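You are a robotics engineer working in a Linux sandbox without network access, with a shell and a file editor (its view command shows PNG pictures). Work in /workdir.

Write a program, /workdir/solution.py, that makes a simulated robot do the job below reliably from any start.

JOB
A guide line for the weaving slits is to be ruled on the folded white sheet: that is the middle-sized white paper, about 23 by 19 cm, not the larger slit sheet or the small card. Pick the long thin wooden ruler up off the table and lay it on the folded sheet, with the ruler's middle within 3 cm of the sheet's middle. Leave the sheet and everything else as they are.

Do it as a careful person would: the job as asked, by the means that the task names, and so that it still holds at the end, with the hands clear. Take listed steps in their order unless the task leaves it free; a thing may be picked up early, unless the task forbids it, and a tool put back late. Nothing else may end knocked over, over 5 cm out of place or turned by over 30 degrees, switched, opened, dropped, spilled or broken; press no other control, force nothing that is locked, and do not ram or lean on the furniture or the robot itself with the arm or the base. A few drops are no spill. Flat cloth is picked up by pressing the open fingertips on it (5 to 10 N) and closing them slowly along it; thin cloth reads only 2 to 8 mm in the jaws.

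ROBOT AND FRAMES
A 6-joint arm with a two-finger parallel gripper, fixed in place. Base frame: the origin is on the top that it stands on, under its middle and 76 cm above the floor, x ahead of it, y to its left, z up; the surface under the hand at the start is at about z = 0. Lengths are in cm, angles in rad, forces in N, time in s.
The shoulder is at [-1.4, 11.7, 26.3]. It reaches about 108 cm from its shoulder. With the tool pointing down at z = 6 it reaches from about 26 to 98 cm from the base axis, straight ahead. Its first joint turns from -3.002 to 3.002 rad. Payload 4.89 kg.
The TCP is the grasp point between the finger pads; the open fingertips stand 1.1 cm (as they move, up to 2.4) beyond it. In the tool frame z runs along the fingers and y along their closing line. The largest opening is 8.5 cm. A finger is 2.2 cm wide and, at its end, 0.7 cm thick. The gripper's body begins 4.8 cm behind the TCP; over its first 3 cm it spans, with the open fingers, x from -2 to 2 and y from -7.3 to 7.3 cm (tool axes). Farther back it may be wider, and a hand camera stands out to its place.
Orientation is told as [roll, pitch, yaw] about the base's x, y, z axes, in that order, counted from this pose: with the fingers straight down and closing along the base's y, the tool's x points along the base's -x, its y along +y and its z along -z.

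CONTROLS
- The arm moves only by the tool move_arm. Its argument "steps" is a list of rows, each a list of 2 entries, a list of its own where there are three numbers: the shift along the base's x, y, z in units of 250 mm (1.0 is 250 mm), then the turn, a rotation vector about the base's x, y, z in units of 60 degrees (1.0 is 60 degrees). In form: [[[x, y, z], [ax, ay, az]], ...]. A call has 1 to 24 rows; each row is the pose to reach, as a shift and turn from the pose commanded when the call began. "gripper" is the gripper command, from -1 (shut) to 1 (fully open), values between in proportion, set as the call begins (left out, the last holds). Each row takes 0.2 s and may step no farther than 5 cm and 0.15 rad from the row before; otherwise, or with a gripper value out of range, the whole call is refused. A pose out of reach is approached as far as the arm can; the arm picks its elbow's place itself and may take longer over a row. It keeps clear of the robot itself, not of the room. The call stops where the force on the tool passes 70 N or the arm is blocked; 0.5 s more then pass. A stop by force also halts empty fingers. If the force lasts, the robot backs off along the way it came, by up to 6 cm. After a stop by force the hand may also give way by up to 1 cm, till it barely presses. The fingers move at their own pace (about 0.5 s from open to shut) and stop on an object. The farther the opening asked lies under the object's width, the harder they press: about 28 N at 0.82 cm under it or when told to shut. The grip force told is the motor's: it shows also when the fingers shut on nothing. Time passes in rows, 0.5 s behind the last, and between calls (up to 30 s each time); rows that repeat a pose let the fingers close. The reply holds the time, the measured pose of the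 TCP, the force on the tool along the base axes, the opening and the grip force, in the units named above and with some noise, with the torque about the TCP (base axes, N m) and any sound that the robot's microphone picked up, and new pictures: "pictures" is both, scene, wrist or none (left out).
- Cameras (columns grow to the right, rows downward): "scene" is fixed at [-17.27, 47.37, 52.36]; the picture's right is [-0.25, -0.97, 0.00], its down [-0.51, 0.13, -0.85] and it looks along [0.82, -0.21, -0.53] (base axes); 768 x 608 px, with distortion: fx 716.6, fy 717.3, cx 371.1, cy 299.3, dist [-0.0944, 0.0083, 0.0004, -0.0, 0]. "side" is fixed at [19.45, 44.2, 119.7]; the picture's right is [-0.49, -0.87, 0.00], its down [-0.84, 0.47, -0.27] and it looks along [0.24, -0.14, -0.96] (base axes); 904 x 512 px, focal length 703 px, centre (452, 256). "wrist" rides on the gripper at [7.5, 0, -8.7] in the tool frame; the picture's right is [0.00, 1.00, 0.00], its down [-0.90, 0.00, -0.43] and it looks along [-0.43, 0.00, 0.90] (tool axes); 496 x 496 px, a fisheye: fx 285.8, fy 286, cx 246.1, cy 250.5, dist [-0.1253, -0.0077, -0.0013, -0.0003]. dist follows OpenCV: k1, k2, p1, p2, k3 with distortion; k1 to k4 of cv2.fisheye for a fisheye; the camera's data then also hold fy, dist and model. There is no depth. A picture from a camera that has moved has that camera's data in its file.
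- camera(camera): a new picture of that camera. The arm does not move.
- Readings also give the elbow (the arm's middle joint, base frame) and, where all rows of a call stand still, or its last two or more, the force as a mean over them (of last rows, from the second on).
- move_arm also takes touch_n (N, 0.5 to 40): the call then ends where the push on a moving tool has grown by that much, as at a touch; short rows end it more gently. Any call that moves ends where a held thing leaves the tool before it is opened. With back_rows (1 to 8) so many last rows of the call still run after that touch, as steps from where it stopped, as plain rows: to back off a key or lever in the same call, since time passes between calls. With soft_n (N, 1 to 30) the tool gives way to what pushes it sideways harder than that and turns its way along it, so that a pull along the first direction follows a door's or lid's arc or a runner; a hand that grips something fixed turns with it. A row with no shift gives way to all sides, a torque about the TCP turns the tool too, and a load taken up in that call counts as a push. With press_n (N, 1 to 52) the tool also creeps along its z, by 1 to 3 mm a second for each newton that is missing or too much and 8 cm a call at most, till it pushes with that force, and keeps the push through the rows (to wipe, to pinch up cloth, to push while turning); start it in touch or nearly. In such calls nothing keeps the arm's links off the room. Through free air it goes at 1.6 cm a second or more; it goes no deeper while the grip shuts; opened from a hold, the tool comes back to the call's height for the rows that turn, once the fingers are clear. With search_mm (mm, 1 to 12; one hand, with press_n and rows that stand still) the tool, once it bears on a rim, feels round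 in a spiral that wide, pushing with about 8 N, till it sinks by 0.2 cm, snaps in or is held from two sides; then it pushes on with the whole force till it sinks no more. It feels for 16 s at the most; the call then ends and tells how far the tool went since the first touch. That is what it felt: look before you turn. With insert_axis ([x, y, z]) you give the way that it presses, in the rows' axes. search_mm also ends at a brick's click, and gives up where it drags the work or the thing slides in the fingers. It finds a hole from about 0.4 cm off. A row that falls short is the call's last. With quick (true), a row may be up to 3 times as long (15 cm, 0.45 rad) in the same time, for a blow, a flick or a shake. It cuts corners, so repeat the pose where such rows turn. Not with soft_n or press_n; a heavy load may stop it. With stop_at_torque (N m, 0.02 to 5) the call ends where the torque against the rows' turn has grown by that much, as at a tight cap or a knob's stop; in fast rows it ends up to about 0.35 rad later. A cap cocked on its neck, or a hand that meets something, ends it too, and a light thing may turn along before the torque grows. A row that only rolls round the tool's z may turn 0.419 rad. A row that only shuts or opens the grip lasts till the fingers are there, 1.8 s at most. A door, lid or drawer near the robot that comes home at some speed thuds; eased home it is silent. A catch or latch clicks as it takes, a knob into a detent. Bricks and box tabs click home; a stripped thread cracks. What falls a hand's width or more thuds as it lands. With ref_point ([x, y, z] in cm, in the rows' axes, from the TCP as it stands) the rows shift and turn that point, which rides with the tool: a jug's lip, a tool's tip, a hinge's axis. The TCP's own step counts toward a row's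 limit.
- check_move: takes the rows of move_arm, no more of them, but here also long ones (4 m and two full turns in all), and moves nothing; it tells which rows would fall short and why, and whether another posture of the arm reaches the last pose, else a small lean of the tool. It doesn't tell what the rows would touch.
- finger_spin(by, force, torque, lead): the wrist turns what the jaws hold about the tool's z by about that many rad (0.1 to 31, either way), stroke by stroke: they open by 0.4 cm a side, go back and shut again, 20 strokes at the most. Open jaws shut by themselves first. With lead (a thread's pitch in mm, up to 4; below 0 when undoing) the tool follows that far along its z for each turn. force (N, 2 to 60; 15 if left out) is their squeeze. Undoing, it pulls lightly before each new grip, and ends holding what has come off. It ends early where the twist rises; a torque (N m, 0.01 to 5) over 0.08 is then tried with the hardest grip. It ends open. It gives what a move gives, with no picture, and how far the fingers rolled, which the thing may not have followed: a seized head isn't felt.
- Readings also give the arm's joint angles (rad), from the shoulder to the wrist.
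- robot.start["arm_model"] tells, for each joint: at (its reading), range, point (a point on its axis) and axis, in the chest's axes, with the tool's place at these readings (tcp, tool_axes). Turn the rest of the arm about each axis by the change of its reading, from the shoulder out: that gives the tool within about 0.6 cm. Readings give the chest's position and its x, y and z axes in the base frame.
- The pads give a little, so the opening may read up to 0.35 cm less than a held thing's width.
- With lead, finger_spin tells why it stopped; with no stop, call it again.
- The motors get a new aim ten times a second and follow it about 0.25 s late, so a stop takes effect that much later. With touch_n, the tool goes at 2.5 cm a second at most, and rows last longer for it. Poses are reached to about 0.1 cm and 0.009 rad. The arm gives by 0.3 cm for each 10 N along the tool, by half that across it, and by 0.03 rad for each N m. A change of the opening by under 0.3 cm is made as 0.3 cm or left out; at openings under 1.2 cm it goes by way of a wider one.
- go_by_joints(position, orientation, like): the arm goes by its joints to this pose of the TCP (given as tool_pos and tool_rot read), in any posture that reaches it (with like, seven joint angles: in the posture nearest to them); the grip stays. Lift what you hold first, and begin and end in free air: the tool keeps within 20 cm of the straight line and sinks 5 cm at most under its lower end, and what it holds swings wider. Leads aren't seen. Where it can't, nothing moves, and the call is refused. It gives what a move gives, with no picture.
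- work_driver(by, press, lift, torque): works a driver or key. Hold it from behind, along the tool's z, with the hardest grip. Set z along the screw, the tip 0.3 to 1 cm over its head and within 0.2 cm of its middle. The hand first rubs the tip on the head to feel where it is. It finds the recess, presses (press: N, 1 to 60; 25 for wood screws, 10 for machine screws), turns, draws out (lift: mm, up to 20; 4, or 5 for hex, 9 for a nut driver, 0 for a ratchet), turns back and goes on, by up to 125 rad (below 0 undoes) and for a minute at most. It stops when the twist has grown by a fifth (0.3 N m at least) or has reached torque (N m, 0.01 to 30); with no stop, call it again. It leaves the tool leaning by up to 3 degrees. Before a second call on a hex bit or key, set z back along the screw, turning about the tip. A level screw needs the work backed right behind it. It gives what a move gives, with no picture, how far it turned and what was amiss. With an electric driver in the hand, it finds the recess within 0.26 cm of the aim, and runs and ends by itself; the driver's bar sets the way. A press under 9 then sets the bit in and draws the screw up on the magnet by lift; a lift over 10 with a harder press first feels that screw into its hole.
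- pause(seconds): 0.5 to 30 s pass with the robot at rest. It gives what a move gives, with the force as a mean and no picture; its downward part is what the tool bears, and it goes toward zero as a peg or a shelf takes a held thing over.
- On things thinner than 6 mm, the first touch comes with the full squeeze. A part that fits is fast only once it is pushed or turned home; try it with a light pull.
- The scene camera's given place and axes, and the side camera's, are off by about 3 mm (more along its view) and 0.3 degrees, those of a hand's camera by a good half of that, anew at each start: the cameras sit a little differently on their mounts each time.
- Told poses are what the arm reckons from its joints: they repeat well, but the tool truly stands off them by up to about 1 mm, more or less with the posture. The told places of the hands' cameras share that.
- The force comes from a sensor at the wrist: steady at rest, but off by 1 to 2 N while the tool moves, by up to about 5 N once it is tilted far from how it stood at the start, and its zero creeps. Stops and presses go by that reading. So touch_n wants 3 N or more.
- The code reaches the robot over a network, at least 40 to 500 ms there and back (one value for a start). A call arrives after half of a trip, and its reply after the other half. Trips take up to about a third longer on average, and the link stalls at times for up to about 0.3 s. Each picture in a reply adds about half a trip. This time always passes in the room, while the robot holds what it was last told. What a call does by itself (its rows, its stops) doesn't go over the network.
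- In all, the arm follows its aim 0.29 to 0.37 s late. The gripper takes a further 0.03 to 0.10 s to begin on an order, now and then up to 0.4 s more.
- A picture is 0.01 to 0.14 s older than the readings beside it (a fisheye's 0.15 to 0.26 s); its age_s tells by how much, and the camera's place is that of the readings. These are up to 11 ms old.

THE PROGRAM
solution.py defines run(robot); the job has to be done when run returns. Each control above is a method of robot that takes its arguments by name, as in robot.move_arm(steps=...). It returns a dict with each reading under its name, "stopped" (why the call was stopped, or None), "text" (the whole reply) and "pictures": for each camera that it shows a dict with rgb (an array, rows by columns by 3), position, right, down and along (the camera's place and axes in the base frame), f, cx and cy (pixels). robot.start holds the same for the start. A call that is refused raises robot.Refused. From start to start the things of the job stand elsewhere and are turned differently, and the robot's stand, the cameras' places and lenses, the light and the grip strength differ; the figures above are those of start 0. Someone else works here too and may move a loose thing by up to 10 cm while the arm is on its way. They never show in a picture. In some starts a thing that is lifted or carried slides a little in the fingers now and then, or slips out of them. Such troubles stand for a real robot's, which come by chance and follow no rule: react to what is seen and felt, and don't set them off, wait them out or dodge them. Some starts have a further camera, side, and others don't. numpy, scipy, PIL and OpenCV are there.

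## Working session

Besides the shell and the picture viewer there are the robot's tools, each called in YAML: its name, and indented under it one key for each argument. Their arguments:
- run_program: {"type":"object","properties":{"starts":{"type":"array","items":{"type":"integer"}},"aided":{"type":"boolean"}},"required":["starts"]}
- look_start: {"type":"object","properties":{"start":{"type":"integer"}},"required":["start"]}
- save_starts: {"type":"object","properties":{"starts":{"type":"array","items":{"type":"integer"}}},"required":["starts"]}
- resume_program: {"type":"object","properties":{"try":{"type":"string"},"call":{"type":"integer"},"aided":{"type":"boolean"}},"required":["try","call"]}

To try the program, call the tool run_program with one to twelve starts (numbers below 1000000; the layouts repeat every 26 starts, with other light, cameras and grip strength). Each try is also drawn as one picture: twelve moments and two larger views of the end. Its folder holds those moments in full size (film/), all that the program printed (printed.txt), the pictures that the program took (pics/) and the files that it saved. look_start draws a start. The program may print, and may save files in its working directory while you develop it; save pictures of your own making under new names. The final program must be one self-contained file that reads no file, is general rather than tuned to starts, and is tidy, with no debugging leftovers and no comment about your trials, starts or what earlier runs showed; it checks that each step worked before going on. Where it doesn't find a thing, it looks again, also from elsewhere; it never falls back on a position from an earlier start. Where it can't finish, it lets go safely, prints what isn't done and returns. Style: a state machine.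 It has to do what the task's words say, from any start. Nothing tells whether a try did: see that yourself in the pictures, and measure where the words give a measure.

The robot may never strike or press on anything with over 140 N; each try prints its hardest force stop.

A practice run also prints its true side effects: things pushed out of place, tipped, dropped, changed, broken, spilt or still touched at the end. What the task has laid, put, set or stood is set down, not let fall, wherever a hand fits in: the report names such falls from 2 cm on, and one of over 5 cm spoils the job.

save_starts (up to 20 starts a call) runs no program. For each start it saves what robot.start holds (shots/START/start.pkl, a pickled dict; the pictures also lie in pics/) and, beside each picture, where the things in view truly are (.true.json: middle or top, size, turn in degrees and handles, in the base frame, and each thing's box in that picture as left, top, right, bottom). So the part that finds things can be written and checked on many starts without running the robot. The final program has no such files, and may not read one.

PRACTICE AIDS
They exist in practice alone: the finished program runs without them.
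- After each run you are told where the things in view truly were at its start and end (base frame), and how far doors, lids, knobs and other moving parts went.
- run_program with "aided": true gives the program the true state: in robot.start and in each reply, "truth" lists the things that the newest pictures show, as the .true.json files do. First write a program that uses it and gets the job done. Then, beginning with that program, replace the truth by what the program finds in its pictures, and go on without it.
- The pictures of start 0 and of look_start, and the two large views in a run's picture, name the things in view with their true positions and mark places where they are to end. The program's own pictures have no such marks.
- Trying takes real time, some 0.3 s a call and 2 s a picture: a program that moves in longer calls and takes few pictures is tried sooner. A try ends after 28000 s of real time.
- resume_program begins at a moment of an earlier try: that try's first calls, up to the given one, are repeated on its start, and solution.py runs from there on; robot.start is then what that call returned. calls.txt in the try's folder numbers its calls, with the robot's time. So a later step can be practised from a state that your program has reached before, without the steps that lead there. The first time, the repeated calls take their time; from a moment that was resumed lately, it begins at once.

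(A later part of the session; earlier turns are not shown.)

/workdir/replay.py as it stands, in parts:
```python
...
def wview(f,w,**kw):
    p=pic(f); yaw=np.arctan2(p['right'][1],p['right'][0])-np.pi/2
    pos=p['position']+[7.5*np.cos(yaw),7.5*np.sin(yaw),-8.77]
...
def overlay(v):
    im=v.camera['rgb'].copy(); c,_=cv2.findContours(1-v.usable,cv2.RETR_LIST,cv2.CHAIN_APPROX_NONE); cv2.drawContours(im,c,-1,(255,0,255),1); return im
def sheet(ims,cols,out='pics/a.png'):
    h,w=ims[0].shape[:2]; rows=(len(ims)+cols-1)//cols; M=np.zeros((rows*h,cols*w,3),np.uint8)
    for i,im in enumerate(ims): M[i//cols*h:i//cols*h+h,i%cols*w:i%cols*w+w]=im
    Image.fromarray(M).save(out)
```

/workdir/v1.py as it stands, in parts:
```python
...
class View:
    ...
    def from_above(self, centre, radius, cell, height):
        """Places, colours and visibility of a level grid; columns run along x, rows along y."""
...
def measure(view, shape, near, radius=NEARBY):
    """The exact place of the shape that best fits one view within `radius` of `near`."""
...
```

```bash
cd /workdir && cat solution.py
```

```text
"""Lay the wooden ruler on the middle of the folded white sheet.

Both things are flat rectangles of known size. They are found by matching their
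outlines in pictures that are redrawn as seen from straight above: all cameras
suggest places, and the wrist camera confirms and measures them from close by.
The ruler is pinched by its long edges, carried low and set down by touch.

Lengths are in cm, angles in rad and forces in N, all in the base frame.
"""

from dataclasses import dataclass
from enum import Enum, auto
from itertools import product
from typing import Callable

import cv2
import numpy as np
from scipy.spatial.transform import Rotation

# Arm and hand
MAX_ROWS = 24
ROW_SHIFT_UNIT = 25.0
ROW_TURN_UNIT = np.pi / 3
ROW_TURN = 0.12
TOOL_DOWN = np.diag([-1.0, 1.0, -1.0])
FULL_OPENING = 8.5
REACH = (28.0, 89.0)        # from the first joint's axis, with the tool pointing down
WRIST_TURN_LIMIT = 2.4      # of the hand's heading against the arm's
TOUCH_FORCE = 4.0

# Heights of the TCP
SEARCH_HEIGHT = 28.0
HIGH_LOOK = 22.0
LOW_LOOK = 10.0             # keeps the wrist under things that overhang the desk
APPROACH_HEIGHT = 4.0
CARRY_LIFT = 4.5            # of the ruler above where it lay

# Openings of the jaws
APPROACH_OPENING = 4.5
GRIP_OPENING = 2.0
RELEASE_OPENING = 3.7
HELD_OPENING = (2.5, 3.4)

# Judging what is seen
GUESS_SCORE = 0.43          # worth a closer look
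FOUND_SCORE = 0.58          # taken for the thing, in a close look
SURE_SCORE = 0.8            # taken for the thing, from afar
NEARBY = 14.0               # how far a thing is looked for round its last place
SEARCH_RADIUS = 65.0
GOAL_TOLERANCE = 2.2
WANTED_CLEARANCE = 2.0
MAX_GRASPS = 12
MAX_STEPS = 80


def ramp(value, zero, one):
    """0 at `zero`, 1 at `one`, straight in between and level beyond."""
    return np.clip((value - zero) / (one - zero), 0.0, 1.0)


def heading(angle):
    return np.array([np.cos(angle), np.sin(angle)])


def line_turn(angle):
    """The smallest turn that does to a line what `angle` does."""
    return (angle + np.pi / 2) % np.pi - np.pi / 2


# ---------------------------------------------------------------- the things

def looks_like_wood(rgb):
    """Pale wood, also where glare bleaches it to white."""
    red, green, blue = np.moveaxis(rgb + 1.0, -1, 0)
    return (ramp(red, 80, 125) * ramp(green / red, 0.62, 0.75) * ramp(green / red, 1.25, 1.12)
            * ramp(blue / red, 0.25, 0.38) * ramp(blue / red, 1.3, 1.15))


def looks_like_paper(rgb):
    darkest, lightest = rgb.min(axis=-1), rgb.max(axis=-1) + 1.0
    return ramp(darkest, 95, 140) * ramp(darkest / lightest, 0.68, 0.8)


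@dataclass(frozen=True)
class Shape:
    name: str
    length: float
    width: float
    height: float
    colour: Callable


RULER = Shape("ruler", 31.0, 3.0, 0.4, looks_like_wood)
SHEET = Shape("folded sheet", 21.0, 15.0, 0.3, looks_like_paper)


@dataclass(frozen=True)
class Placed:
    """A shape at a place on the table, with the direction of its long side."""
    shape: Shape
    xy: np.ndarray
    angle: float
    score: float = 1.0

    def local(self, points):
        """Coordinates of points along and across the shape."""
        offset = points - self.xy
        return offset @ heading(self.angle), offset @ heading(self.angle + np.pi / 2)

    def distance(self, points):
        """Distance of points from the shape; zero inside it."""
        along, across = self.local(points)
        return np.hypot(np.maximum(np.abs(along) - self.shape.length / 2, 0.0),
                        np.maximum(np.abs(across) - self.shape.width / 2, 0.0))

    def agrees(self, other, shift, turn):
        return (np.linalg.norm(self.xy - other.xy) <= shift
                and abs(line_turn(self.angle - other.angle)) <= turn)


# ---------------------------------------------------------------- seeing

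class View:
    """A picture that can be read at points of the room."""

    FISHEYE_LIMIT = 1.15

    def __init__(self, picture):
        self.camera = picture
        self.rgb = cv2.GaussianBlur(np.asarray(picture["rgb"], np.float32), (0, 0), 0.7)
        self.usable = np.ones(self.rgb.shape[:2], np.uint8)

    def project(self, points):
        """Columns and rows of points, and whether the lens takes them in."""
        camera = self.camera
        offset = points - np.asarray(camera["position"])
        x, y, z = (offset @ np.asarray(camera[axis]) for axis in ("right", "down", "along"))
        k = np.zeros(5)
        given = camera.get("dist")
        if given is not None:
            k[:len(given)] = given
        if camera.get("model") == "fisheye":
            radius = np.hypot(x, y) + 1e-9
            angle = np.arctan2(radius, z)
            taken_in = angle < self.FISHEYE_LIMIT
            angle = np.minimum(angle, 1.3)
            scale = angle * np.polyval([k[3], k[2], k[1], k[0], 1.0], angle ** 2) / radius
            x, y = x * scale, y * scale
        else:
            depth = np.maximum(z, 1e-3)
            x, y = np.clip(x / depth, -2, 2), np.clip(y / depth, -2, 2)
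            r2 = x * x + y * y
            taken_in = (z > 1.0) & (r2 < 1.7)
            scale = np.polyval([k[4], k[1], k[0], 1.0], r2)
            x, y = (x * scale + 2 * k[2] * x * y + k[3] * (r2 + 2 * x * x),
                    y * scale + 2 * k[3] * x * y + k[2] * (r2 + 2 * y * y))
        return (camera["cx"] + camera["f"] * x,
                camera["cy"] + camera.get("fy", camera["f"]) * y, taken_in)

    def hide(self, points):
        """Leave out the part of the picture that a convex body covers."""
        columns, rows, _ = self.project(points)
        hull = cv2.convexHull(np.column_stack([columns, rows]).round().astype(np.int32))
        cv2.fillConvexPoly(self.usable, hull, 0)
        cv2.polylines(self.usable, [hull], True, 0, thickness=7)

    def from_above(self, centre, radius, cell, height):
        """Places, colours and visibility of a level grid; columns run along x, rows along y."""
        steps = cell * np.arange(-int(radius / cell), int(radius / cell) + 1)
        x, y = np.meshgrid(centre[0] + steps, centre[1] + steps)
        columns, rows, taken_in = self.project(np.dstack([x, y, np.full_like(x, height)]))
        columns, rows = columns.astype(np.float32), rows.astype(np.float32)
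        rgb = cv2.remap(self.rgb, columns, rows, cv2.INTER_LINEAR, borderMode=cv2.BORDER_REPLICATE)
        seen = (cv2.remap(self.usable, columns, rows, cv2.INTER_NEAREST) > 0) & taken_in
        return np.dstack([x, y]), rgb, seen

    def covered_points(self, centre, radius):
        """Points where anything but the bare dark table shows."""
        places, rgb, seen = self.from_above(centre, radius, 0.25, 0.4)
        if not seen.any():
            return np.empty((0, 2))
        lightest, darkest = rgb.max(axis=-1), rgb.min(axis=-1)
        table = np.percentile(lightest[seen], 25)
        covered = seen & ((lightest > max(150.0, 1.8 * table)) | (lightest - darkest > 45))
        covered = cv2.morphologyEx(covered.astype(np.uint8), cv2.MORPH_OPEN, np.ones((2, 2)))
        return places[covered > 0]


def outline_scores(layers, shape, cell):
    """How well the shape fits at each cell (0 to 1), lying along the grid's rows.

    A side counts in full where the shape's colour borders on something darker.
    It counts in part where it borders on something less yellow (paper) or, if
    it is a long side, on wood (the desk's edging). What is out of sight counts
    for little.
    """
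    gap = max(1, round(0.35 / cell))
    length, width = round(shape.length / cell / 2), round(shape.width / cell / 2)

    def at(values, dx, dy):
        return np.roll(values, (-dy, -dx), axis=(0, 1))

    def average(values, seen, half_x, half_y):
        size = (2 * half_x + 1, 2 * half_y + 1)
        return (cv2.blur(values * seen, size) + 0.02) / (cv2.blur(seen, size) + 0.05)

    sides = []
    for dx, dy in ((1, 0), (-1, 0), (0, 1), (0, -1)):
        light, yellow, fits, seen = (at(layer, -dx * gap, -dy * gap) for layer in layers)
        out_light, out_yellow, out_fits, out_seen = (at(layer, dx * gap, dy * gap) for layer in layers)
        faint = np.maximum(ramp(yellow - out_yellow, 0.03, 0.1),
                           abs(dy) * out_fits * ramp(out_yellow, 0.08, 0.16))
        edge = fits * np.maximum(ramp(light - out_light, 0.2, 0.6), 0.65 * faint)
        side = average(edge, seen * out_seen, abs(dy) * (length - gap), abs(dx) * (width - gap))
        sides.append(at(side, dx * length, dy * width))
    inside = average(layers[2], layers[3], length - gap, width - gap)
    return inside * (0.6 * np.mean(sides, axis=0) + 0.4 * np.min(sides, axis=0))


def match(view, shape, centre, radius, cell, angles):
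    """The places within `radius` of `centre`, each with its best score and that score's angle."""
    margin = np.hypot(shape.length, shape.width) / 2 + 1.5
    places, rgb, seen = view.from_above(centre, radius + margin, cell, shape.height)
    light = rgb[..., :2].mean(axis=-1) + 10.0
    yellow = (light - 10.0 - rgb[..., 2]) / light
    layers = np.dstack([np.log(light), yellow, shape.colour(rgb), seen]).astype(np.float32)
    size, middle = seen.shape, (len(seen) - 1) / 2
    best, best_angle = np.zeros(size), np.zeros(size)
    for angle in angles:
        turn = cv2.getRotationMatrix2D((middle, middle), np.degrees(angle), 1.0)
        scores = outline_scores(cv2.split(cv2.warpAffine(layers, turn, size)), shape, cell)
        scores = cv2.GaussianBlur(scores, (0, 0), 0.12 / cell)
        scores = cv2.warpAffine(scores, turn, size, flags=cv2.INTER_LINEAR | cv2.WARP_INVERSE_MAP)
        best_angle[scores > best] = angle
        best = np.maximum(best, scores)
    best[np.linalg.norm(places - centre, axis=-1) > radius] = 0.0
    return places, best, best_angle


def suggest(views, shape, centre, radius, count):
    """The likeliest places of the shape, best first, by all views together."""
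    angles = np.radians(np.arange(0, 180, 3))
    matches = [match(view, shape, centre, radius, 0.5, angles) for view in views]
    places = matches[0][0]
    scores = np.array([scores for _, scores, _ in matches])
    support = sum(cv2.dilate(own, np.ones((5, 5))) ** 2 for own in scores) + scores.max(axis=0)
    found = []
    for _ in range(count):
        cell = np.unravel_index(support.argmax(), support.shape)
        _, own_scores, own_angles = max(matches, key=lambda own: own[1][cell])
        found.append(Placed(shape, places[cell], own_angles[cell], own_scores[cell]))
        support[np.linalg.norm(places - places[cell], axis=-1) < 12.0] = 0.0
    return found


def refine(view, rough):
    """The exact place, close to a rough one, where the shape fits a view best."""
    angles = rough.angle + np.radians(np.arange(-4.0, 4.1, 0.5))
    places, scores, best_angles = match(view, rough.shape, rough.xy, 1.2, 0.1, angles)
    top = scores >= 0.99 * scores.max()
    return Placed(rough.shape, places[top].mean(axis=0), best_angles[top].mean(), scores.max())


def measure(view, shape, near):
    """The exact place of the shape that fits a view best, anywhere round `near`."""
    return refine(view, suggest([view], shape, near, NEARBY, 1)[0])


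# ---------------------------------------------------------------- moving

class Obstructed(Exception):
    """The arm was stopped by something in its way."""


class Arm:
    """Moves the downward-pointing hand and keeps the newest readings."""

    def __init__(self, robot):
        self.robot = robot
        self.reading = robot.start
        self.cameras = list(robot.start["pictures"])
        self.pivot = np.array(robot.start["arm_model"]["point"][0][:2], float)
        self.take_aim_from_reading()

    def take_aim_from_reading(self):
        self.aim = self.position
        self.aim_turn = Rotation.from_euler("xyz", self.reading["tool_rot"])
        joints, yaw = self.reading["joint angles"], self.reading["tool_rot"][2]
        self.yaw = yaw + 2 * np.pi * round((joints[0] - joints[-1] - yaw) / (2 * np.pi))

    @property
    def position(self):
        return np.array(self.reading["tool_pos"], float)

    @property
    def holding(self):
        return (HELD_OPENING[0] <= self.reading["grip_width"] <= HELD_OPENING[1]
                and self.reading["gripper_force"] > 5.0)

    def polar(self, xy):
        x, y = xy - self.pivot
        return np.hypot(x, y), np.arctan2(y, x)

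    def within_reach(self, xy, back=0.0):
        """The reachable point nearest to `xy`, or to the point so far `back` toward the base."""
        radius, bearing = self.polar(xy)
        return self.pivot + np.clip(radius - back, *REACH) * heading(bearing)

    def yaw_along(self, angle, xy):
        """The yaw that lines the hand up with `angle` and has its camera looking outward."""
        bearing = self.polar(xy)[1]
        return bearing + line_turn(angle - bearing)

    def nearest_yaw_along(self, angle, xy):
        """The yaw that lines the hand up with `angle` by the least turn that the wrist allows."""
        yaw = self.yaw + line_turn(angle - self.yaw)
        return yaw if abs(yaw - self.polar(xy)[1]) < WRIST_TURN_LIMIT else self.yaw_along(angle, xy)

    def follow(self, poses, **options):
        """Go through (position, yaw) poses; False if the way was cut short."""
        for first in range(0, len(poses), MAX_ROWS):
            part = poses[first:first + MAX_ROWS]
            turns = [Rotation.from_euler("z", yaw) for _, yaw in part]
            steps = [[((position - self.aim) / ROW_SHIFT_UNIT).tolist(),
                      ((turn * self.aim_turn.inv()).as_rotvec() / ROW_TURN_UNIT).tolist()]
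                     for (position, _), turn in zip(part, turns)]
            self.reading = self.robot.move_arm(steps=steps, **options)
            (self.aim, self.yaw), self.aim_turn = part[-1], turns[-1]
            if self.reading["stopped"] or np.linalg.norm(self.position - self.aim) > 1.0:
                self.take_aim_from_reading()
                return False
        return True

    def way_to(self, xy, z, yaw, step):
        """Poses that lead round the base to a pose; the last is repeated to come to rest."""
        start, end = (np.array([*self.polar(place), height, angle]) for place, height, angle
                      in ((self.aim[:2], self.aim[2], self.yaw), (xy, z, yaw)))
        change = end - start
        length = np.linalg.norm(change[:3] * [1.0, max(start[0], end[0]), 1.0])
        count = int(max(length / step, abs(change[3]) / ROW_TURN)) + 1
        shares = [*np.linspace(0.0, 1.0, count + 1)[1:], 1.0]
        return [(np.append(self.pivot + radius * heading(bearing), height), angle)
                for radius, bearing, height, angle in (start + share * change for share in shares)]

    def travel(self, xy, z, yaw, step=4.0):
        """Go to a pose; False if it is out of reach or the ruler is lost on the way."""
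        was_holding = self.holding
        for _ in range(2):
            arrived = self.follow(self.way_to(xy, z, yaw, step))
< truncated lines 351-360 >
...eight(self, z, step=2.5):
        return self.travel(self.aim[:2], z, self.yaw, step)

    def feel_down(self, lowest):
        """Sink slowly until something is touched; False if nothing is, down to `lowest`."""
        heights = np.linspace(self.aim[2], lowest, int(abs(self.aim[2] - lowest) / 0.12) + 2)[1:]
        poses = [(np.append(self.aim[:2], z), self.yaw) for z in heights]
        return not self.follow(poses, touch_n=TOUCH_FORCE)

    def set_opening(self, opening):
        self.follow([(self.aim, self.yaw)] * 3, gripper=2 * opening / FULL_OPENING - 1)

    def look(self, camera="wrist"):
        return self.view_of(camera, self.robot.camera(camera=camera)["pictures"][camera])

    def look_with_all(self):
        return [self.look(camera) for camera in self.cameras]

    def view_of(self, camera, picture):
        """A present picture as a view; the wrist's leaves out the hand and what it holds."""
        view = View(picture)
        if camera == "wrist":
            axes = Rotation.from_euler("xyz", self.reading["tool_rot"]).as_matrix() @ TOOL_DOWN
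            for box in self.hand_boxes():
                points = np.array(list(product(*(np.linspace(*span, 7) for span in box))))
                view.hide(self.position + points @ axes.T)
        return view

    def hand_boxes(self):
        """The (x, y, z) spans, in the tool frame, of the palm, the fingers and a held ruler."""
        half = self.reading["grip_width"] / 2
        tip = 2.45 - 1.35 * (2 * half / FULL_OPENING) ** 2
        boxes = [((-2.0, 1.4), (-1.6, 1.6), (-8.0, -4.9))]
        for side in (1, -1):
            boxes += [((-1.1, 1.1), (side * half, side * (half + 0.9)), (tip - 4.0, tip)),
                      ((-1.5, 1.5), (side * (half + 0.5), side * (half + 1.6)), (tip - 5.0, tip - 2.0)),
                      ((-2.0, 2.0), (side * half, side * (half + 3.2)), (-7.0, tip - 4.3)),
                      ((-2.0, 2.0), (side * 1.2, side * 7.3), (-7.0, -4.4))]
        if self.holding:
            boxes.append(((-20.0, 20.0), (-1.6, 1.6), (tip - 0.4, tip)))
        return boxes


# ---------------------------------------------------------------- the job

class State(Enum):
    FIND_SHEET = auto()
    FIND_RULER = auto()
    APPROACH = auto()
    GRASP = auto()
    CARRY = auto()
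    LAY = auto()
    RECOVER = auto()
    CHECK = auto()
    GIVE_UP = auto()
    DONE = auto()


class Job:
    """The state machine: each state's method does its step and names the next state."""

    def __init__(self, robot):
        self.robot = robot
        self.arm = Arm(robot)
        pictures = robot.start["pictures"]
        self.first_views = [self.arm.view_of(*item) for item in pictures.items()]
        eye, gaze = (np.asarray(pictures["scene"][key]) for key in ("position", "along"))
        self.work_area = self.arm.within_reach((eye - gaze * eye[2] / gaze[2])[:2])
        self.sheet = self.ruler = None      # where they were last seen
        self.view = None                    # the newest close look
        self.clutter = np.empty((0, 2))     # points of other things round the sheet
        self.grip_offset = 0.0              # of the ruler's middle from the TCP, along the hand's yaw
        self.grip_height = None
        self.grasps = 0
        self.trouble = "it took too many steps"

    def run(self):
        steps = {State.FIND_SHEET: self.find_sheet, State.FIND_RULER: self.find_ruler,
                 State.APPROACH: self.approach, State.GRASP: self.grasp,
                 State.CARRY: self.carry, State.LAY: self.lay,
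                 State.RECOVER: self.recover, State.CHECK: self.check}
        state = State.FIND_SHEET
        for _ in range(MAX_STEPS):
            try:
                state = steps[state]()
            except (Obstructed, self.robot.Refused) as error:
                state = self.fail(f"the arm could not move on ({error})")
            if state in (State.DONE, State.GIVE_UP):
                break
        if state is not State.DONE:
            self.give_up()

    def fail(self, trouble):
        self.trouble = trouble
        return State.GIVE_UP

    # States

    def find_sheet(self):
        if not self.locate_sheet():
            return self.fail("the folded sheet was not found")
        return State.FIND_RULER

    def find_ruler(self):
        self.ruler = self.locate(RULER, LOW_LOOK, self.ruler)
        if self.ruler is None:
            return self.fail("the ruler was not found")
        return State.APPROACH

    def approach(self):
        """Bring the jaws just above the ruler and see that it still lies between them."""
        arm, ruler = self.arm, self.ruler
        self.clutter = self.clutter[ruler.distance(self.clutter) > 1.5]
        grip = self.choose_grip()
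        if grip is None:
            return self.fail("the ruler is out of reach")
        yaw = arm.nearest_yaw_along(ruler.angle, grip)
        arm.set_opening(APPROACH_OPENING)
        if not (arm.travel(grip, LOW_LOOK, yaw) and arm.go_to_height(APPROACH_HEIGHT)):
            return self.fail("the ruler is out of reach")
        view = arm.look()
        here, anywhere = refine(view, ruler), measure(view, RULER, ruler.xy)
        print('DBG approach %.2f %.2f' % (here.score, anywhere.score), np.round(ruler.local(here.xy), 2), np.round(ruler.local(grip), 1))
        lined_up = abs(ruler.local(here.xy)[1]) < 0.4 and here.agrees(ruler, 2.0, 0.05)
        if not lined_up or here.score < max(0.3, 0.88 * anywhere.score):
            print("The ruler is not where it was: looking again.")
            return State.FIND_RULER
        self.grip_offset = (ruler.xy - grip) @ heading(yaw)
        return State.GRASP

    def grasp(self):
        """Feel for the table, pinch the ruler's edges just above it, and lift."""
        arm = self.arm
        self.grasps += 1
        if self.grasps > MAX_GRASPS:
            return self.fail("the ruler could not be held and placed")
        if not arm.feel_down(lowest=1.2):
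            return State.RECOVER
        print('DBG touch', arm.position, arm.reading['ft_force'])
        # The fingertips reach farther out as they close, so leave them that room.
        arm.go_to_height(arm.position[2] + 0.22)
        arm.set_opening(GRIP_OPENING)
        print('DBG grip', arm.position, arm.reading['ft_force'], arm.reading['grip_width'], arm.reading['gripper_force'])
        if not arm.holding:
            return State.RECOVER
        self.grip_height = arm.position[2]
        arm.go_to_height(self.grip_height + CARRY_LIFT, step=1.0)
        return State.CARRY if arm.holding else State.RECOVER

    def carry(self):
        """Take the ruler over the sheet, and follow the sheet if it has been moved."""
        arm = self.arm
        goal = self.choose_goal()
        yaw = arm.nearest_yaw_along(goal.angle, goal.xy)
        arrived = arm.travel(goal.xy - self.grip_offset * heading(yaw), arm.aim[2], yaw, step=2.5)
        if not arm.holding:
            return State.RECOVER
        if not arrived:
            return self.fail("the sheet is out of reach")
        seen = measure(arm.look(), SHEET, self.sheet.xy)
        print('DBG carry %.2f' % seen.score, np.round(seen.xy, 1), np.round(goal.xy - self.sheet.xy, 1), round(np.degrees(line_turn(goal.angle - self.sheet.angle))))
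        if seen.score >= GUESS_SCORE and seen.agrees(self.sheet, 1.0, 0.1):
            return State.LAY
        seen = suggest(arm.look_with_all(), SHEET, self.sheet.xy, NEARBY, 1)[0]
        if seen.score < GUESS_SCORE or seen.agrees(self.sheet, 1.0, 0.1):
            return State.LAY
        print("The sheet is not where it was: following it.")
        self.sheet = seen
        return State.CARRY

    def lay(self):
        return State.CHECK if self.set_down() else State.RECOVER

    def recover(self):
        """Start over after the jaws have missed or lost the ruler."""
        print("The ruler is not in the jaws: looking for it again.")
        self.ruler = self.ruler_under_hand()
        self.arm.go_to_height(self.arm.aim[2] + 0.2)
        self.arm.set_opening(APPROACH_OPENING)
        return State.FIND_RULER

    def check(self):
        """Measure from above, with the hand clear, where the ruler lies on the sheet."""
        laid = self.ruler_under_hand()
        if not self.locate_sheet():
            return self.fail("the folded sheet was not found again")
        self.ruler = measure(self.view, RULER, laid.xy)
        print('DBG check %.2f' % self.ruler.score, np.round(self.ruler.xy, 1))
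        if not self.convincing(self.ruler):
            self.ruler = self.locate(RULER, LOW_LOOK, laid)
            if self.ruler is None:
                return self.fail("the ruler was not found again")
        miss = np.linalg.norm(self.ruler.xy - self.sheet.xy)
        if miss > GOAL_TOLERANCE:
            print(f"The ruler's middle is {miss:.1f} cm from the sheet's: laying it anew.")
            return State.FIND_RULER
        print(f"Done: the ruler lies on the folded sheet, {miss:.1f} cm from its middle.")
        return State.DONE

    def give_up(self):
        try:
            if self.arm.holding:
                self.set_down()
            self.arm.go_to_height(max(self.arm.aim[2], LOW_LOOK))
        except (Obstructed, self.robot.Refused) as error:
            print(f"The hand could not be drawn back ({error}).")
        print(f"Not done: the ruler is not known to lie on the sheet's middle; {self.trouble}.")

    # Finding

    def locate_sheet(self):
        """Find the sheet and note what else lies round it."""
        self.sheet = self.locate(SHEET, HIGH_LOOK, self.sheet)
        if self.sheet is None:
            return False
        points = self.view.covered_points(self.sheet.xy, 30.0)
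        self.clutter = points[self.sheet.distance(points) > 1.2]
        return True

    def locate(self, shape, height, last_place):
        """A thing's place as measured from `height` straight above it, or None."""
        for guess in self.guesses(shape, height, last_place):
            for _ in range(4):
                seen = self.look_at(guess, height)
                if seen.agrees(guess, 2.0, 0.15):
                    if self.convincing(seen):
                        return seen
                    break
                if seen.score < GUESS_SCORE:
                    break
                guess = seen
        return None

    def guesses(self, shape, height, last_place):
        """Places worth a close look: the last known one, then what all cameras suggest."""
        if last_place is not None:
            yield last_place
        for views in self.overviews():
            for guess in suggest(views, shape, self.work_area, SEARCH_RADIUS, 2):
                print('DBG guess %s %.2f' % (shape.name, guess.score), np.round(guess.xy, 1))
                radius = self.arm.polar(guess.xy)[0]
                if guess.score < GUESS_SCORE or not REACH[0] - 8 < radius < REACH[1] + 12:
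                    continue
                if height < HIGH_LOOK and guess.score < SURE_SCORE:
                    # A doubtful place may be among tall things: see it from afar first.
                    guess = self.look_at(guess, HIGH_LOOK, back=12.0)
                    if not self.convincing(guess):
                        continue
                yield guess

    def overviews(self):
        """Views of all cameras: with the arm where it is, then with the arm elsewhere."""
        arm = self.arm
        if self.grasps == 0:
            yield self.first_views
        yield arm.look_with_all()
        for swing in (0.0, 0.6, -0.6):
            bearing = arm.polar(self.work_area)[1] + swing
            arm.travel(arm.pivot + 45.0 * heading(bearing), SEARCH_HEIGHT, bearing)
            yield arm.look_with_all()

    def look_at(self, guess, height, back=0.0):
        """Look down on a place and measure what is most like the thing there."""
        arm = self.arm
        if arm.aim[2] < LOW_LOOK - 0.5:
            arm.go_to_height(LOW_LOOK)
        above = arm.within_reach(guess.xy, back)
        arm.travel(above, height, arm.yaw_along(guess.angle, above))
        self.view = arm.look()
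        seen = measure(self.view, guess.shape, guess.xy)
        print('DBG look %s z%d %.2f' % (seen.shape.name, height, seen.score), np.round(seen.xy, 1), round(np.degrees(seen.angle), 1))
        return seen

    def convincing(self, seen):
        """Whether a close look shows the thing; on white paper the ruler stands out less."""
        on_paper = seen.shape is RULER and self.sheet.distance(seen.xy) < 1.5
        return seen.score >= (GUESS_SCORE if on_paper else FOUND_SCORE)

    def ruler_under_hand(self):
        arm = self.arm
        return Placed(RULER, arm.aim[:2] + self.grip_offset * heading(arm.yaw), arm.yaw)

    # Planning

    def choose_grip(self):
        """The reachable point nearest the ruler's middle with free table for both fingers."""
        ruler = self.ruler
        along, across = ruler.local(self.view.covered_points(ruler.xy, RULER.length / 2))
        beside = along[np.abs(np.abs(across) - 2.7) < 0.7]
        choices = []
        for offset in np.arange(-10.0, 10.1, 0.5):
            point = ruler.xy + offset * heading(ruler.angle)
            if np.allclose(self.arm.within_reach(point), point):
                crowding = np.count_nonzero(np.abs(beside - offset) < 1.6)
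                choices.append((abs(offset) + 6.0 * ramp(crowding, 0, 10), point))
        return min(choices, key=lambda choice: choice[0])[1] if choices else None

    def choose_goal(self):
        """Where to lay the ruler: along the sheet's middle, but clear of other things."""
        sheet = self.sheet
        clutter = self.clutter[sheet.distance(self.clutter) > 0.5]
        choices = []
        for turn, shift in product(np.radians(np.arange(-90, 90, 5)), (0.0, 0.4, -0.4, 0.8, -0.8)):
            angle = sheet.angle + turn
            goal = Placed(RULER, sheet.xy + shift * heading(angle), angle)
            clearance = goal.distance(clutter).min(initial=WANTED_CLEARANCE)
            cost = 2.0 * abs(turn) + 0.4 * abs(shift) + (WANTED_CLEARANCE - clearance) ** 2
            choices.append((cost, goal))
        return min(choices, key=lambda choice: choice[0])[1]

    # Handling

    def set_down(self):
        """Lower the ruler until it rests, let go and rise; False if it fell before."""
        arm = self.arm
        if not arm.go_to_height(self.grip_height + 1.0, step=1.0):
            return False
        arm.feel_down(lowest=self.grip_height - 0.7)
        print('DBG down', arm.position, arm.reading['ft_force'], arm.reading['grip_width'], (arm.reading['stopped'] or '')[:50])
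        # Ease off first, or the opening fingers would drag the paper.
        arm.go_to_height(arm.position[2] + 0.2)
        arm.set_opening(RELEASE_OPENING)
        arm.go_to_height(arm.aim[2] + 2.0, step=0.7)
        return True


def run(robot):
    Job(robot).run()
```

```bash
cd /workdir && ls && ls runs | tail -20 && cat replay.py && cat offline2.py && cat common.py && cat offline.py
```

```text
common.py
lamp.py
mont.py
offline.py
offline2.py
pics
replay.py
runs
shots
solution.py
start0
summary.py
v1.py
003_start0
004_start1
004_start11
004_start15
004_start17
004_start4
004_start6
005_start11
006_start11
007_start15
008_start15
008_start17
009_start11
009_start15
009_start4
import json,numpy as np,cv2
from PIL import Image
from scipy.spatial.transform import Rotation as Rot
import solution as S
def pic(f):
    p=json.load(open(f.replace('.png','.json')))
    for k in ('position','right','down','along','dist'):
        if k in p: p[k]=np.array(p[k])
    p['rgb']=np.array(Image.open(f).convert('RGB')); return p
class Fake:
    def __init__(s,d): s.start=d
    def camera(s,camera): return s.start
def wview(f,w,**kw):
    p=pic(f); yaw=np.arctan2(p['right'][1],p['right'][0])-np.pi/2
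    pos=p['position']+[7.5*np.cos(yaw),7.5*np.sin(yaw),-8.77]
    d={'pictures':{'wrist':p},'tool_pos':pos,'tool_rot':[0,0,yaw],'grip_width':w,'gripper_force':20 if kw else 0,'joint angles':[0,0],'arm_model':{'point':[[6,0,0]]}}
    a=S.Arm(Fake(d)); v=a.look(); v.tcp=pos; v.yaw=yaw; return v
def overlay(v):
    im=v.camera['rgb'].copy(); c,_=cv2.findContours(1-v.usable,cv2.RETR_LIST,cv2.CHAIN_APPROX_NONE); cv2.drawContours(im,c,-1,(255,0,255),1); return im
def sheet(ims,cols,out='pics/a.png'):
    h,w=ims[0].shape[:2]; rows=(len(ims)+cols-1)//cols; M=np.zeros((rows*h,cols*w,3),np.uint8)
    for i,im in enumerate(ims): M[i//cols*h:i//cols*h+h,i%cols*w:i%cols*w+w]=im
    Image.fromarray(M).save(out)
from replay import *
np.set_printoptions(precision=2,suppress=True)
L=[('004_start4',12,8.5,(37.3,50.6),45),('004_start11',15,4.5,(45.2,-31.6),135),('004_start11',19,4.5,(45.2,-31.6),135),('004_start11',21,4.5,(45.2,-31.6),135),('004_start15',11,8.5,(14.6,47.1),90),('004_start15',16,4.5,(14.6,47.1),90),('004_start6',11,8.5,(12.4,49.6),90),('004_start6',16,4.5,(12.4,49.6),90),('004_start6',34,3.7,(26.6,53.9),101),('003_start0',47,4,(63.8,26.6),57)]
ims=[]
for r,n,w,c,a in L:
    v=wview(f'runs/{r}/pics/{n:03d}_wrist.png',w); T=S.Placed(S.RULER,np.array(c),np.radians(a))
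    m=S.measure(v,S.RULER,T.xy); f=S.refine(v,T)
    print(r,n,'z %.1f'%v.tcp[2],np.array(T.local(m.xy)),'%.1f %.2f'%(np.degrees(S.line_turn(m.angle-T.angle)),m.score),'| refine',np.array(T.local(f.xy)),'%.1f %.2f'%(np.degrees(S.line_turn(f.angle-T.angle)),f.score))
    ims.append(overlay(v))
v=wview('runs/004_start6/pics/024_wrist.png',3.0,hide_ruler=True); print(S.measure(v,S.SHEET,np.array([26.4,53.8]))); 
sheet([ims[0],ims[7],overlay(v),ims[8]],4)
import pickle,json,glob,os,numpy as np
def load(s):
    d=pickle.load(open(f'shots/{s}/start.pkl','rb')); th={}
    for f in glob.glob(f'shots/{s}/pics/*.true.json'):
        for t in json.load(open(f))['things']: th[t['name']]=t
    return d,th
STARTS=sorted(int(x) for x in os.listdir('shots'))
def proj(p,P):
    rel=np.asarray(P,float)-p['position']; x,y,z=rel@p['right'],rel@p['down'],rel@p['along']
    k=p.get('dist')
    if p.get('model')=='fisheye':
        r=np.hypot(x,y); t=np.arctan2(r,z); s=t*(1+k[0]*t**2+k[1]*t**4+k[2]*t**6+k[3]*t**8)/r; x,y=x*s,y*s; ok=t<1.15
    else:
        x,y=x/z,y/z; ok=z>0
        if k is not None:
            r2=x*x+y*y; s=1+k[0]*r2+k[1]*r2**2; x,y=x*s,y*s
    u,v=p['cx']+p['f']*x,p['cy']+p.get('fy',p['f'])*y
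    h,w=p['rgb'].shape[:2]
    return u,v,ok&(u>0)&(v>0)&(u<w-1)&(v<h-1)
from common import *
import solution as S, time, sys
np.set_printoptions(precision=1,suppress=True,linewidth=200)
class Fake:
    def __init__(s,d): s.start=d
    def camera(s,camera): return s.start
for s in STARTS:
    d,th=load(s); job=S.Job(Fake(d)); t=time.time()
    vs=job.first_views
    out='%2d '%s
    for shape,n in ((S.RULER,'wooden ruler'),(S.SHEET,'folded white sheet')):
        for views in (vs,vs[:2]):
            g=S.suggest(views,shape,job.work_area,65,2)
            out+=' | '+' '.join('%.2f@%4.1f'%(x.score,np.linalg.norm(x.xy-th[n]['centre'][:2])) for x in g)
    print(out,' wa dist',np.array([np.linalg.norm(job.work_area-th[n]['centre'][:2]) for n in ('wooden ruler','folded white sheet')]),'%.1fs'%(time.time()-t),flush=True)
```

```bash
cd /workdir && sed -n 345,365p solution.py; for r in 009_start11 009_start15 009_start4; do echo == $r; cat runs/$r/printed.txt; ls runs/$r/pics | grep png | tr '\n' ' '; done; cat mont.py
```

```text
    def travel(self, xy, z, yaw, step=4.0):
        """Go to a pose; False if it is out of reach or the ruler is lost on the way."""
        was_holding = self.holding
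        for _ in range(2):
            arrived = self.follow(self.way_to(xy, z, yaw, step))
            stop = self.reading["stopped"]
            if stop and "left the tool" not in stop:
                raise Obstructed(stop)
            if was_holding and not self.holding:
                return False
            if arrived:
                return True
        return False

    def go_to_height(self, z, step=2.5):
        return self.travel(self.aim[:2], z, self.yaw, step)

    def feel_down(self, lowest):
        """Sink slowly until something is touched; False if nothing is, down to `lowest`."""
        heights = np.linspace(self.aim[2], lowest, int(abs(self.aim[2] - lowest) / 0.12) + 2)[1:]
        poses = [(np.append(self.aim[:2], z), self.yaw) for z in heights]
== 009_start11
DBG guess folded sheet 0.83 [ 30.4 -67.4]
DBG look folded sheet z22 0.62 [ 29.8 -67.2] 145.5
DBG guess ruler 0.87 [ 47.4 -36.9]
DBG look ruler z10 0.53 [ 46.8 -37. ] 135.0
DBG guess ruler 0.51 [30.4  6.1]
DBG look ruler z22 0.23 [22. -4.] 131.6
DBG guess ruler 0.86 [ 47.4 -36.9]
DBG look ruler z10 0.80 [ 46.8 -36.9] 135.0
DBG approach 0.40 0.61 [0.28 1.13] [0. 0.]
The ruler is not where it was: looking again.
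DBG look ruler z10 0.62 [ 50.8 -43.2] 135.0
DBG look ruler z10 0.63 [ 51.  -43.3] 135.0
DBG approach 0.55 0.57 [ 0.64 -0.  ] [0. 0.]
DBG touch [ 50.98 -43.29   2.16] [-0.3, 0.1, 0.7]
DBG grip [ 50.99 -43.28   2.37] [-0.2, 0.2, 0.0] 3.0 32.3
DBG carry 0.58 [ 29.7 -66.9] [ 0.3 -0.2] 0
DBG down [ 30.18 -67.45   2.47] [-0.1, -0.2, 0.9] 3.0 stopped in row 11: the force on the tool changed b
DBG look folded sheet z22 0.56 [ 29.8 -67.1] 146.0
DBG guess folded sheet 0.63 [ 29.4 -67.4]
DBG look folded sheet z22 0.60 [ 29.7 -67.2] 145.5
DBG check 0.61 [ 30.  -67.5]
Done: the ruler lies on the folded sheet, 0.5 cm from its middle.
000_scene.png 000_side.png 000_wrist.png 002_wrist.png 005_wrist.png 007_wrist.png 008_scene.png 009_wrist.png 010_side.png 013_wrist.png 017_wrist.png 021_wrist.png 023_wrist.png 028_wrist.png 036_wrist.png 046_wrist.png 047_scene.png 048_wrist.png 049_side.png 051_wrist.png == 009_start15
DBG guess folded sheet 0.73 [26.  53.5]
DBG look folded sheet z22 0.69 [26.6 53.5] 101.0
DBG guess ruler 0.94 [14.5 47.5]
DBG look ruler z10 0.83 [14.8 47.1] 90.0
DBG approach 0.53 0.53 [-0.6  0. ] [0. 0.]
DBG touch [14.75 47.08  2.18] [-0.3, 0.0, 1.4]
DBG grip [14.74 47.07  2.45] [-0.5, 0.9, 1.8] 3.0 32.0
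DBG carry 0.58 [26.5 53.3] [-0.1  0.4] 0
DBG down [26.56 53.88  2.5 ] [-0.8, 0.9, 1.8] 3.0 stopped in row 12: the force on the tool changed b
DBG look folded sheet z22 0.57 [26.7 53.4] 100.5
DBG guess folded sheet 0.60 [26.  53.5]
DBG look folded sheet z22 0.55 [26.7 53.5] 100.0
DBG guess folded sheet 0.42 [22. 18.]
DBG guess folded sheet 0.65 [27. 54.]
DBG look folded sheet z22 0.60 [26.7 53.5] 100.5
DBG check 0.60 [26.8 53.9]
Done: the ruler lies on the folded sheet, 0.4 cm from its middle.
000_scene.png 000_side.png 000_wrist.png 003_wrist.png 005_wrist.png 010_wrist.png 018_wrist.png 028_wrist.png 029_scene.png 030_wrist.png 031_side.png 033_wrist.png 036_scene.png 037_wrist.png 038_side.png 040_wrist.png == 009_start4
DBG guess folded sheet 0.85 [56.8 19.4]
DBG look folded sheet z22 0.83 [56.5 18.9] 55.5
DBG guess ruler 0.74 [36.8 50.9]
DBG look ruler z22 0.75 [37.3 50.1] 44.5
DBG look ruler z10 0.75 [37.2 50.3] 45.0
DBG approach 0.55 0.55 [0.16 0.07] [0. 0.]
DBG touch [37.25 50.24  2.16] [0.0, 0.4, 0.9]
DBG grip [37.3  50.3   2.37] [-0.3, 0.3, 1.8] 3.0 27.3
The ruler is not in the jaws: looking for it again.
DBG look ruler z10 0.88 [44.8 43. ] 47.5
DBG look ruler z10 0.92 [44.8 43. ] 47.5
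DBG approach 0.60 0.60 [0.18 0.1 ] [0. 0.]
DBG touch [44.81 43.04  2.13] [0.4, 0.4, 1.0]
DBG grip [44.8  43.04  2.35] [-0.1, 0.0, 0.4] 3.0 27.2
DBG carry 0.58 [56.4 19. ] [0.5 0.7] 0
DBG down [57.01 19.55  2.45] [0.0, 0.2, 1.3] 3.0 stopped in row 11: the force on the tool changed b
DBG look folded sheet z22 0.62 [56.5 18.8] 55.8
DBG check 0.69 [57.2 19.4]
Done: the ruler lies on the folded sheet, 0.9 cm from its middle.
000_scene.png 000_side.png 000_wrist.png 002_wrist.png 005_wrist.png 007_wrist.png 012_wrist.png 025_wrist.png 028_wrist.png 033_wrist.png 041_wrist.png 052_wrist.png import sys
from PIL import Image, ImageDraw
out=sys.argv[1]; cols=int(sys.argv[2]); w=int(sys.argv[3]); fs=sys.argv[4:]
ims=[]
for f in fs:
    im=Image.open(f).convert('RGB'); im=im.resize((w,int(w*im.height/im.width)))
    ImageDraw.Draw(im).text((3,3),f.replace('runs/','').replace('/pics/',' ').replace('.png',''),fill=(255,0,0),font_size=14); ims.append(im)
h=max(i.height for i in ims); rows=(len(ims)+cols-1)//cols
M=Image.new('RGB',(w*cols,h*rows))
for i,im in enumerate(ims): M.paste(im,((i%cols)*w,(i//cols)*h))
M.save(out)
```

```bash
cd /workdir && cat > o3.py <<'EOF'
from replay import *
L=[('009_start11',2,8.5),('009_start11',5,8.5),('009_start11',13,8.5),('009_start11',46,3.7),('009_start15',3,8.5),('009_start15',28,3.7)]
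ims=[overlay(wview(f'runs/{r}/pics/{n:03d}_wrist.png',w)) for r,n,w in L]
sheet(ims,3)
EOF
python3 o3.py
```

```text
(no output)
```

View /workdir/pics/a.png

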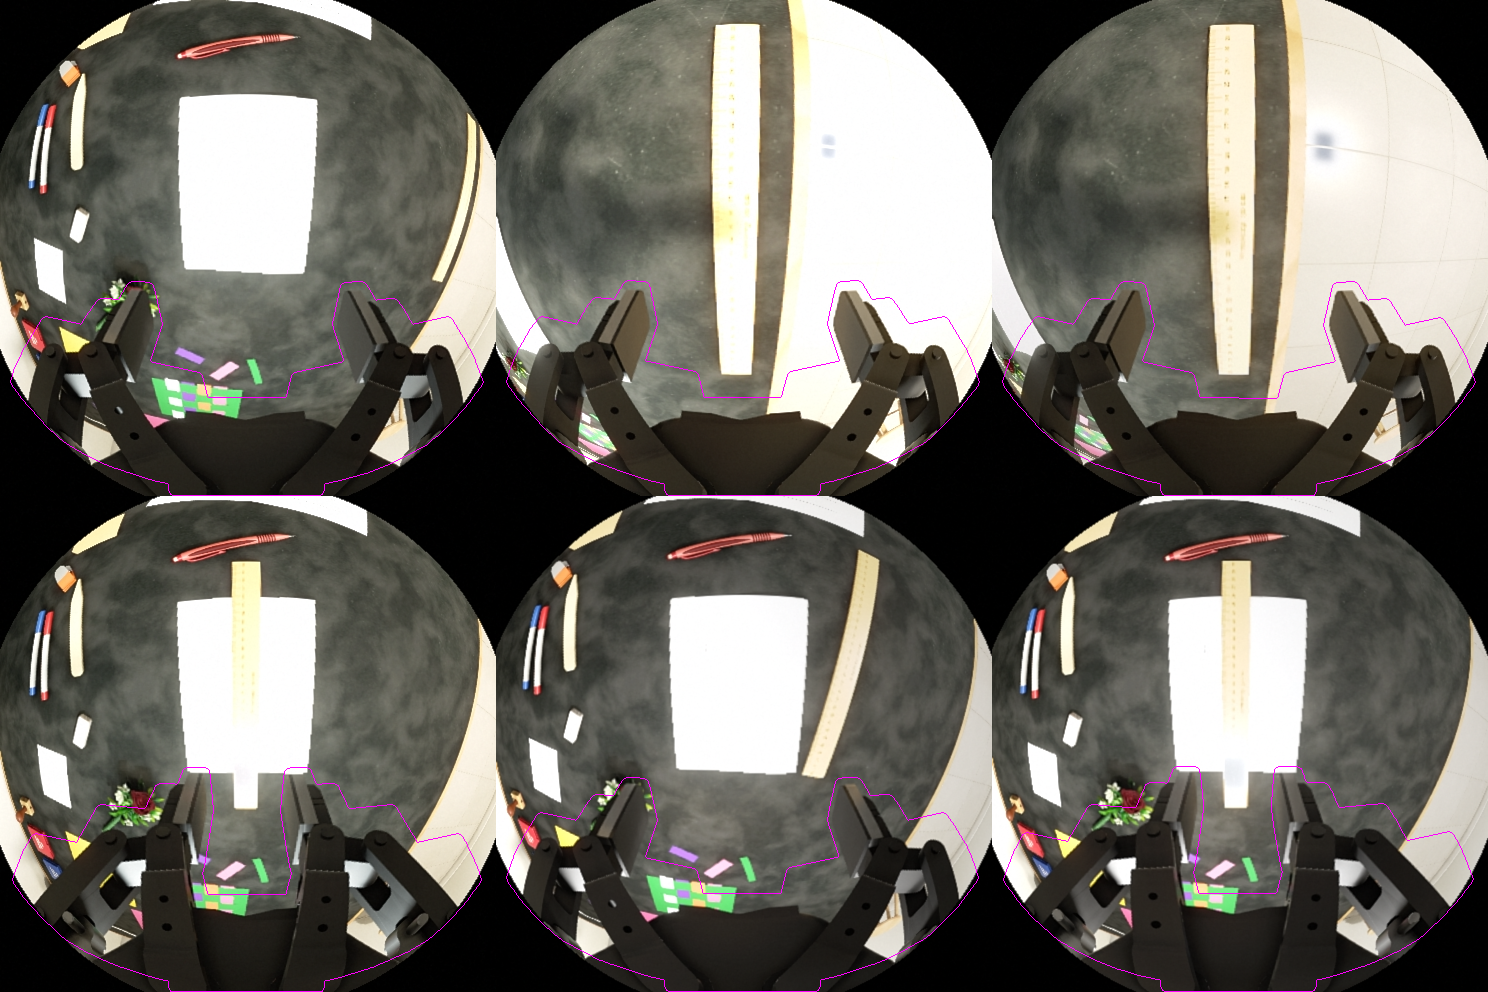

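```bash
cd /workdir && cat > o4.py <<'EOF'
from replay import *
L=[('009_start11',2,8.5,S.SHEET,(29.8,-67.2)),('009_start11',5,8.5,S.RULER,(46.8,-37)),('009_start11',13,8.5,S.RULER,(46.8,-37)),('009_start11',46,3.7,S.SHEET,(29.8,-67.2)),('009_start15',3,8.5,S.SHEET,(26.6,53.5)),('009_start4',2,8.5,S.SHEET,(56.5,18.9))]
ims=[]
for r,n,w,sh,c in L:
    v=wview(f'runs/{r}/pics/{n:03d}_wrist.png',w)
    m=S.measure(v,sh,np.array(c)); print(r,n,m.xy,m.score)
    pl,rgb,seen=v.from_above(m.xy,18,0.07,sh.height)
    im=rgb.astype(np.uint8).copy(); im[~seen]//=2
    mid=(len(im)-1)/2
    im=cv2.warpAffine(im,cv2.getRotationMatrix2D((mid,mid),np.degrees(m.angle),1),im.shape[:2])
    for g,col in ((0,(255,0,0)),(0.4,(0,160,255)),(-0.4,(0,160,255))):
        a,b=(sh.length/2+g)/0.07,(sh.width/2+g)/0.07
        cv2.rectangle(im,(round(mid-a),round(mid-b)),(round(mid+a),round(mid+b)),col,1)
    ims.append(im)
sheet(ims,3)
EOF
python3 o4.py
```

```text
009_start11 2 [ 29.8 -67.2] 0.6209697127342224
009_start11 5 [ 46.75 -37.  ] 0.5249969363212585
009_start11 13 [ 46.75 -36.9 ] 0.8068121075630188
009_start11 46 [ 29.8 -67.1] 0.5617726445198059
009_start15 3 [26.6 53.5] 0.6971420049667358
009_start4 2 [56.5 18.9] 0.8404842019081116
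```

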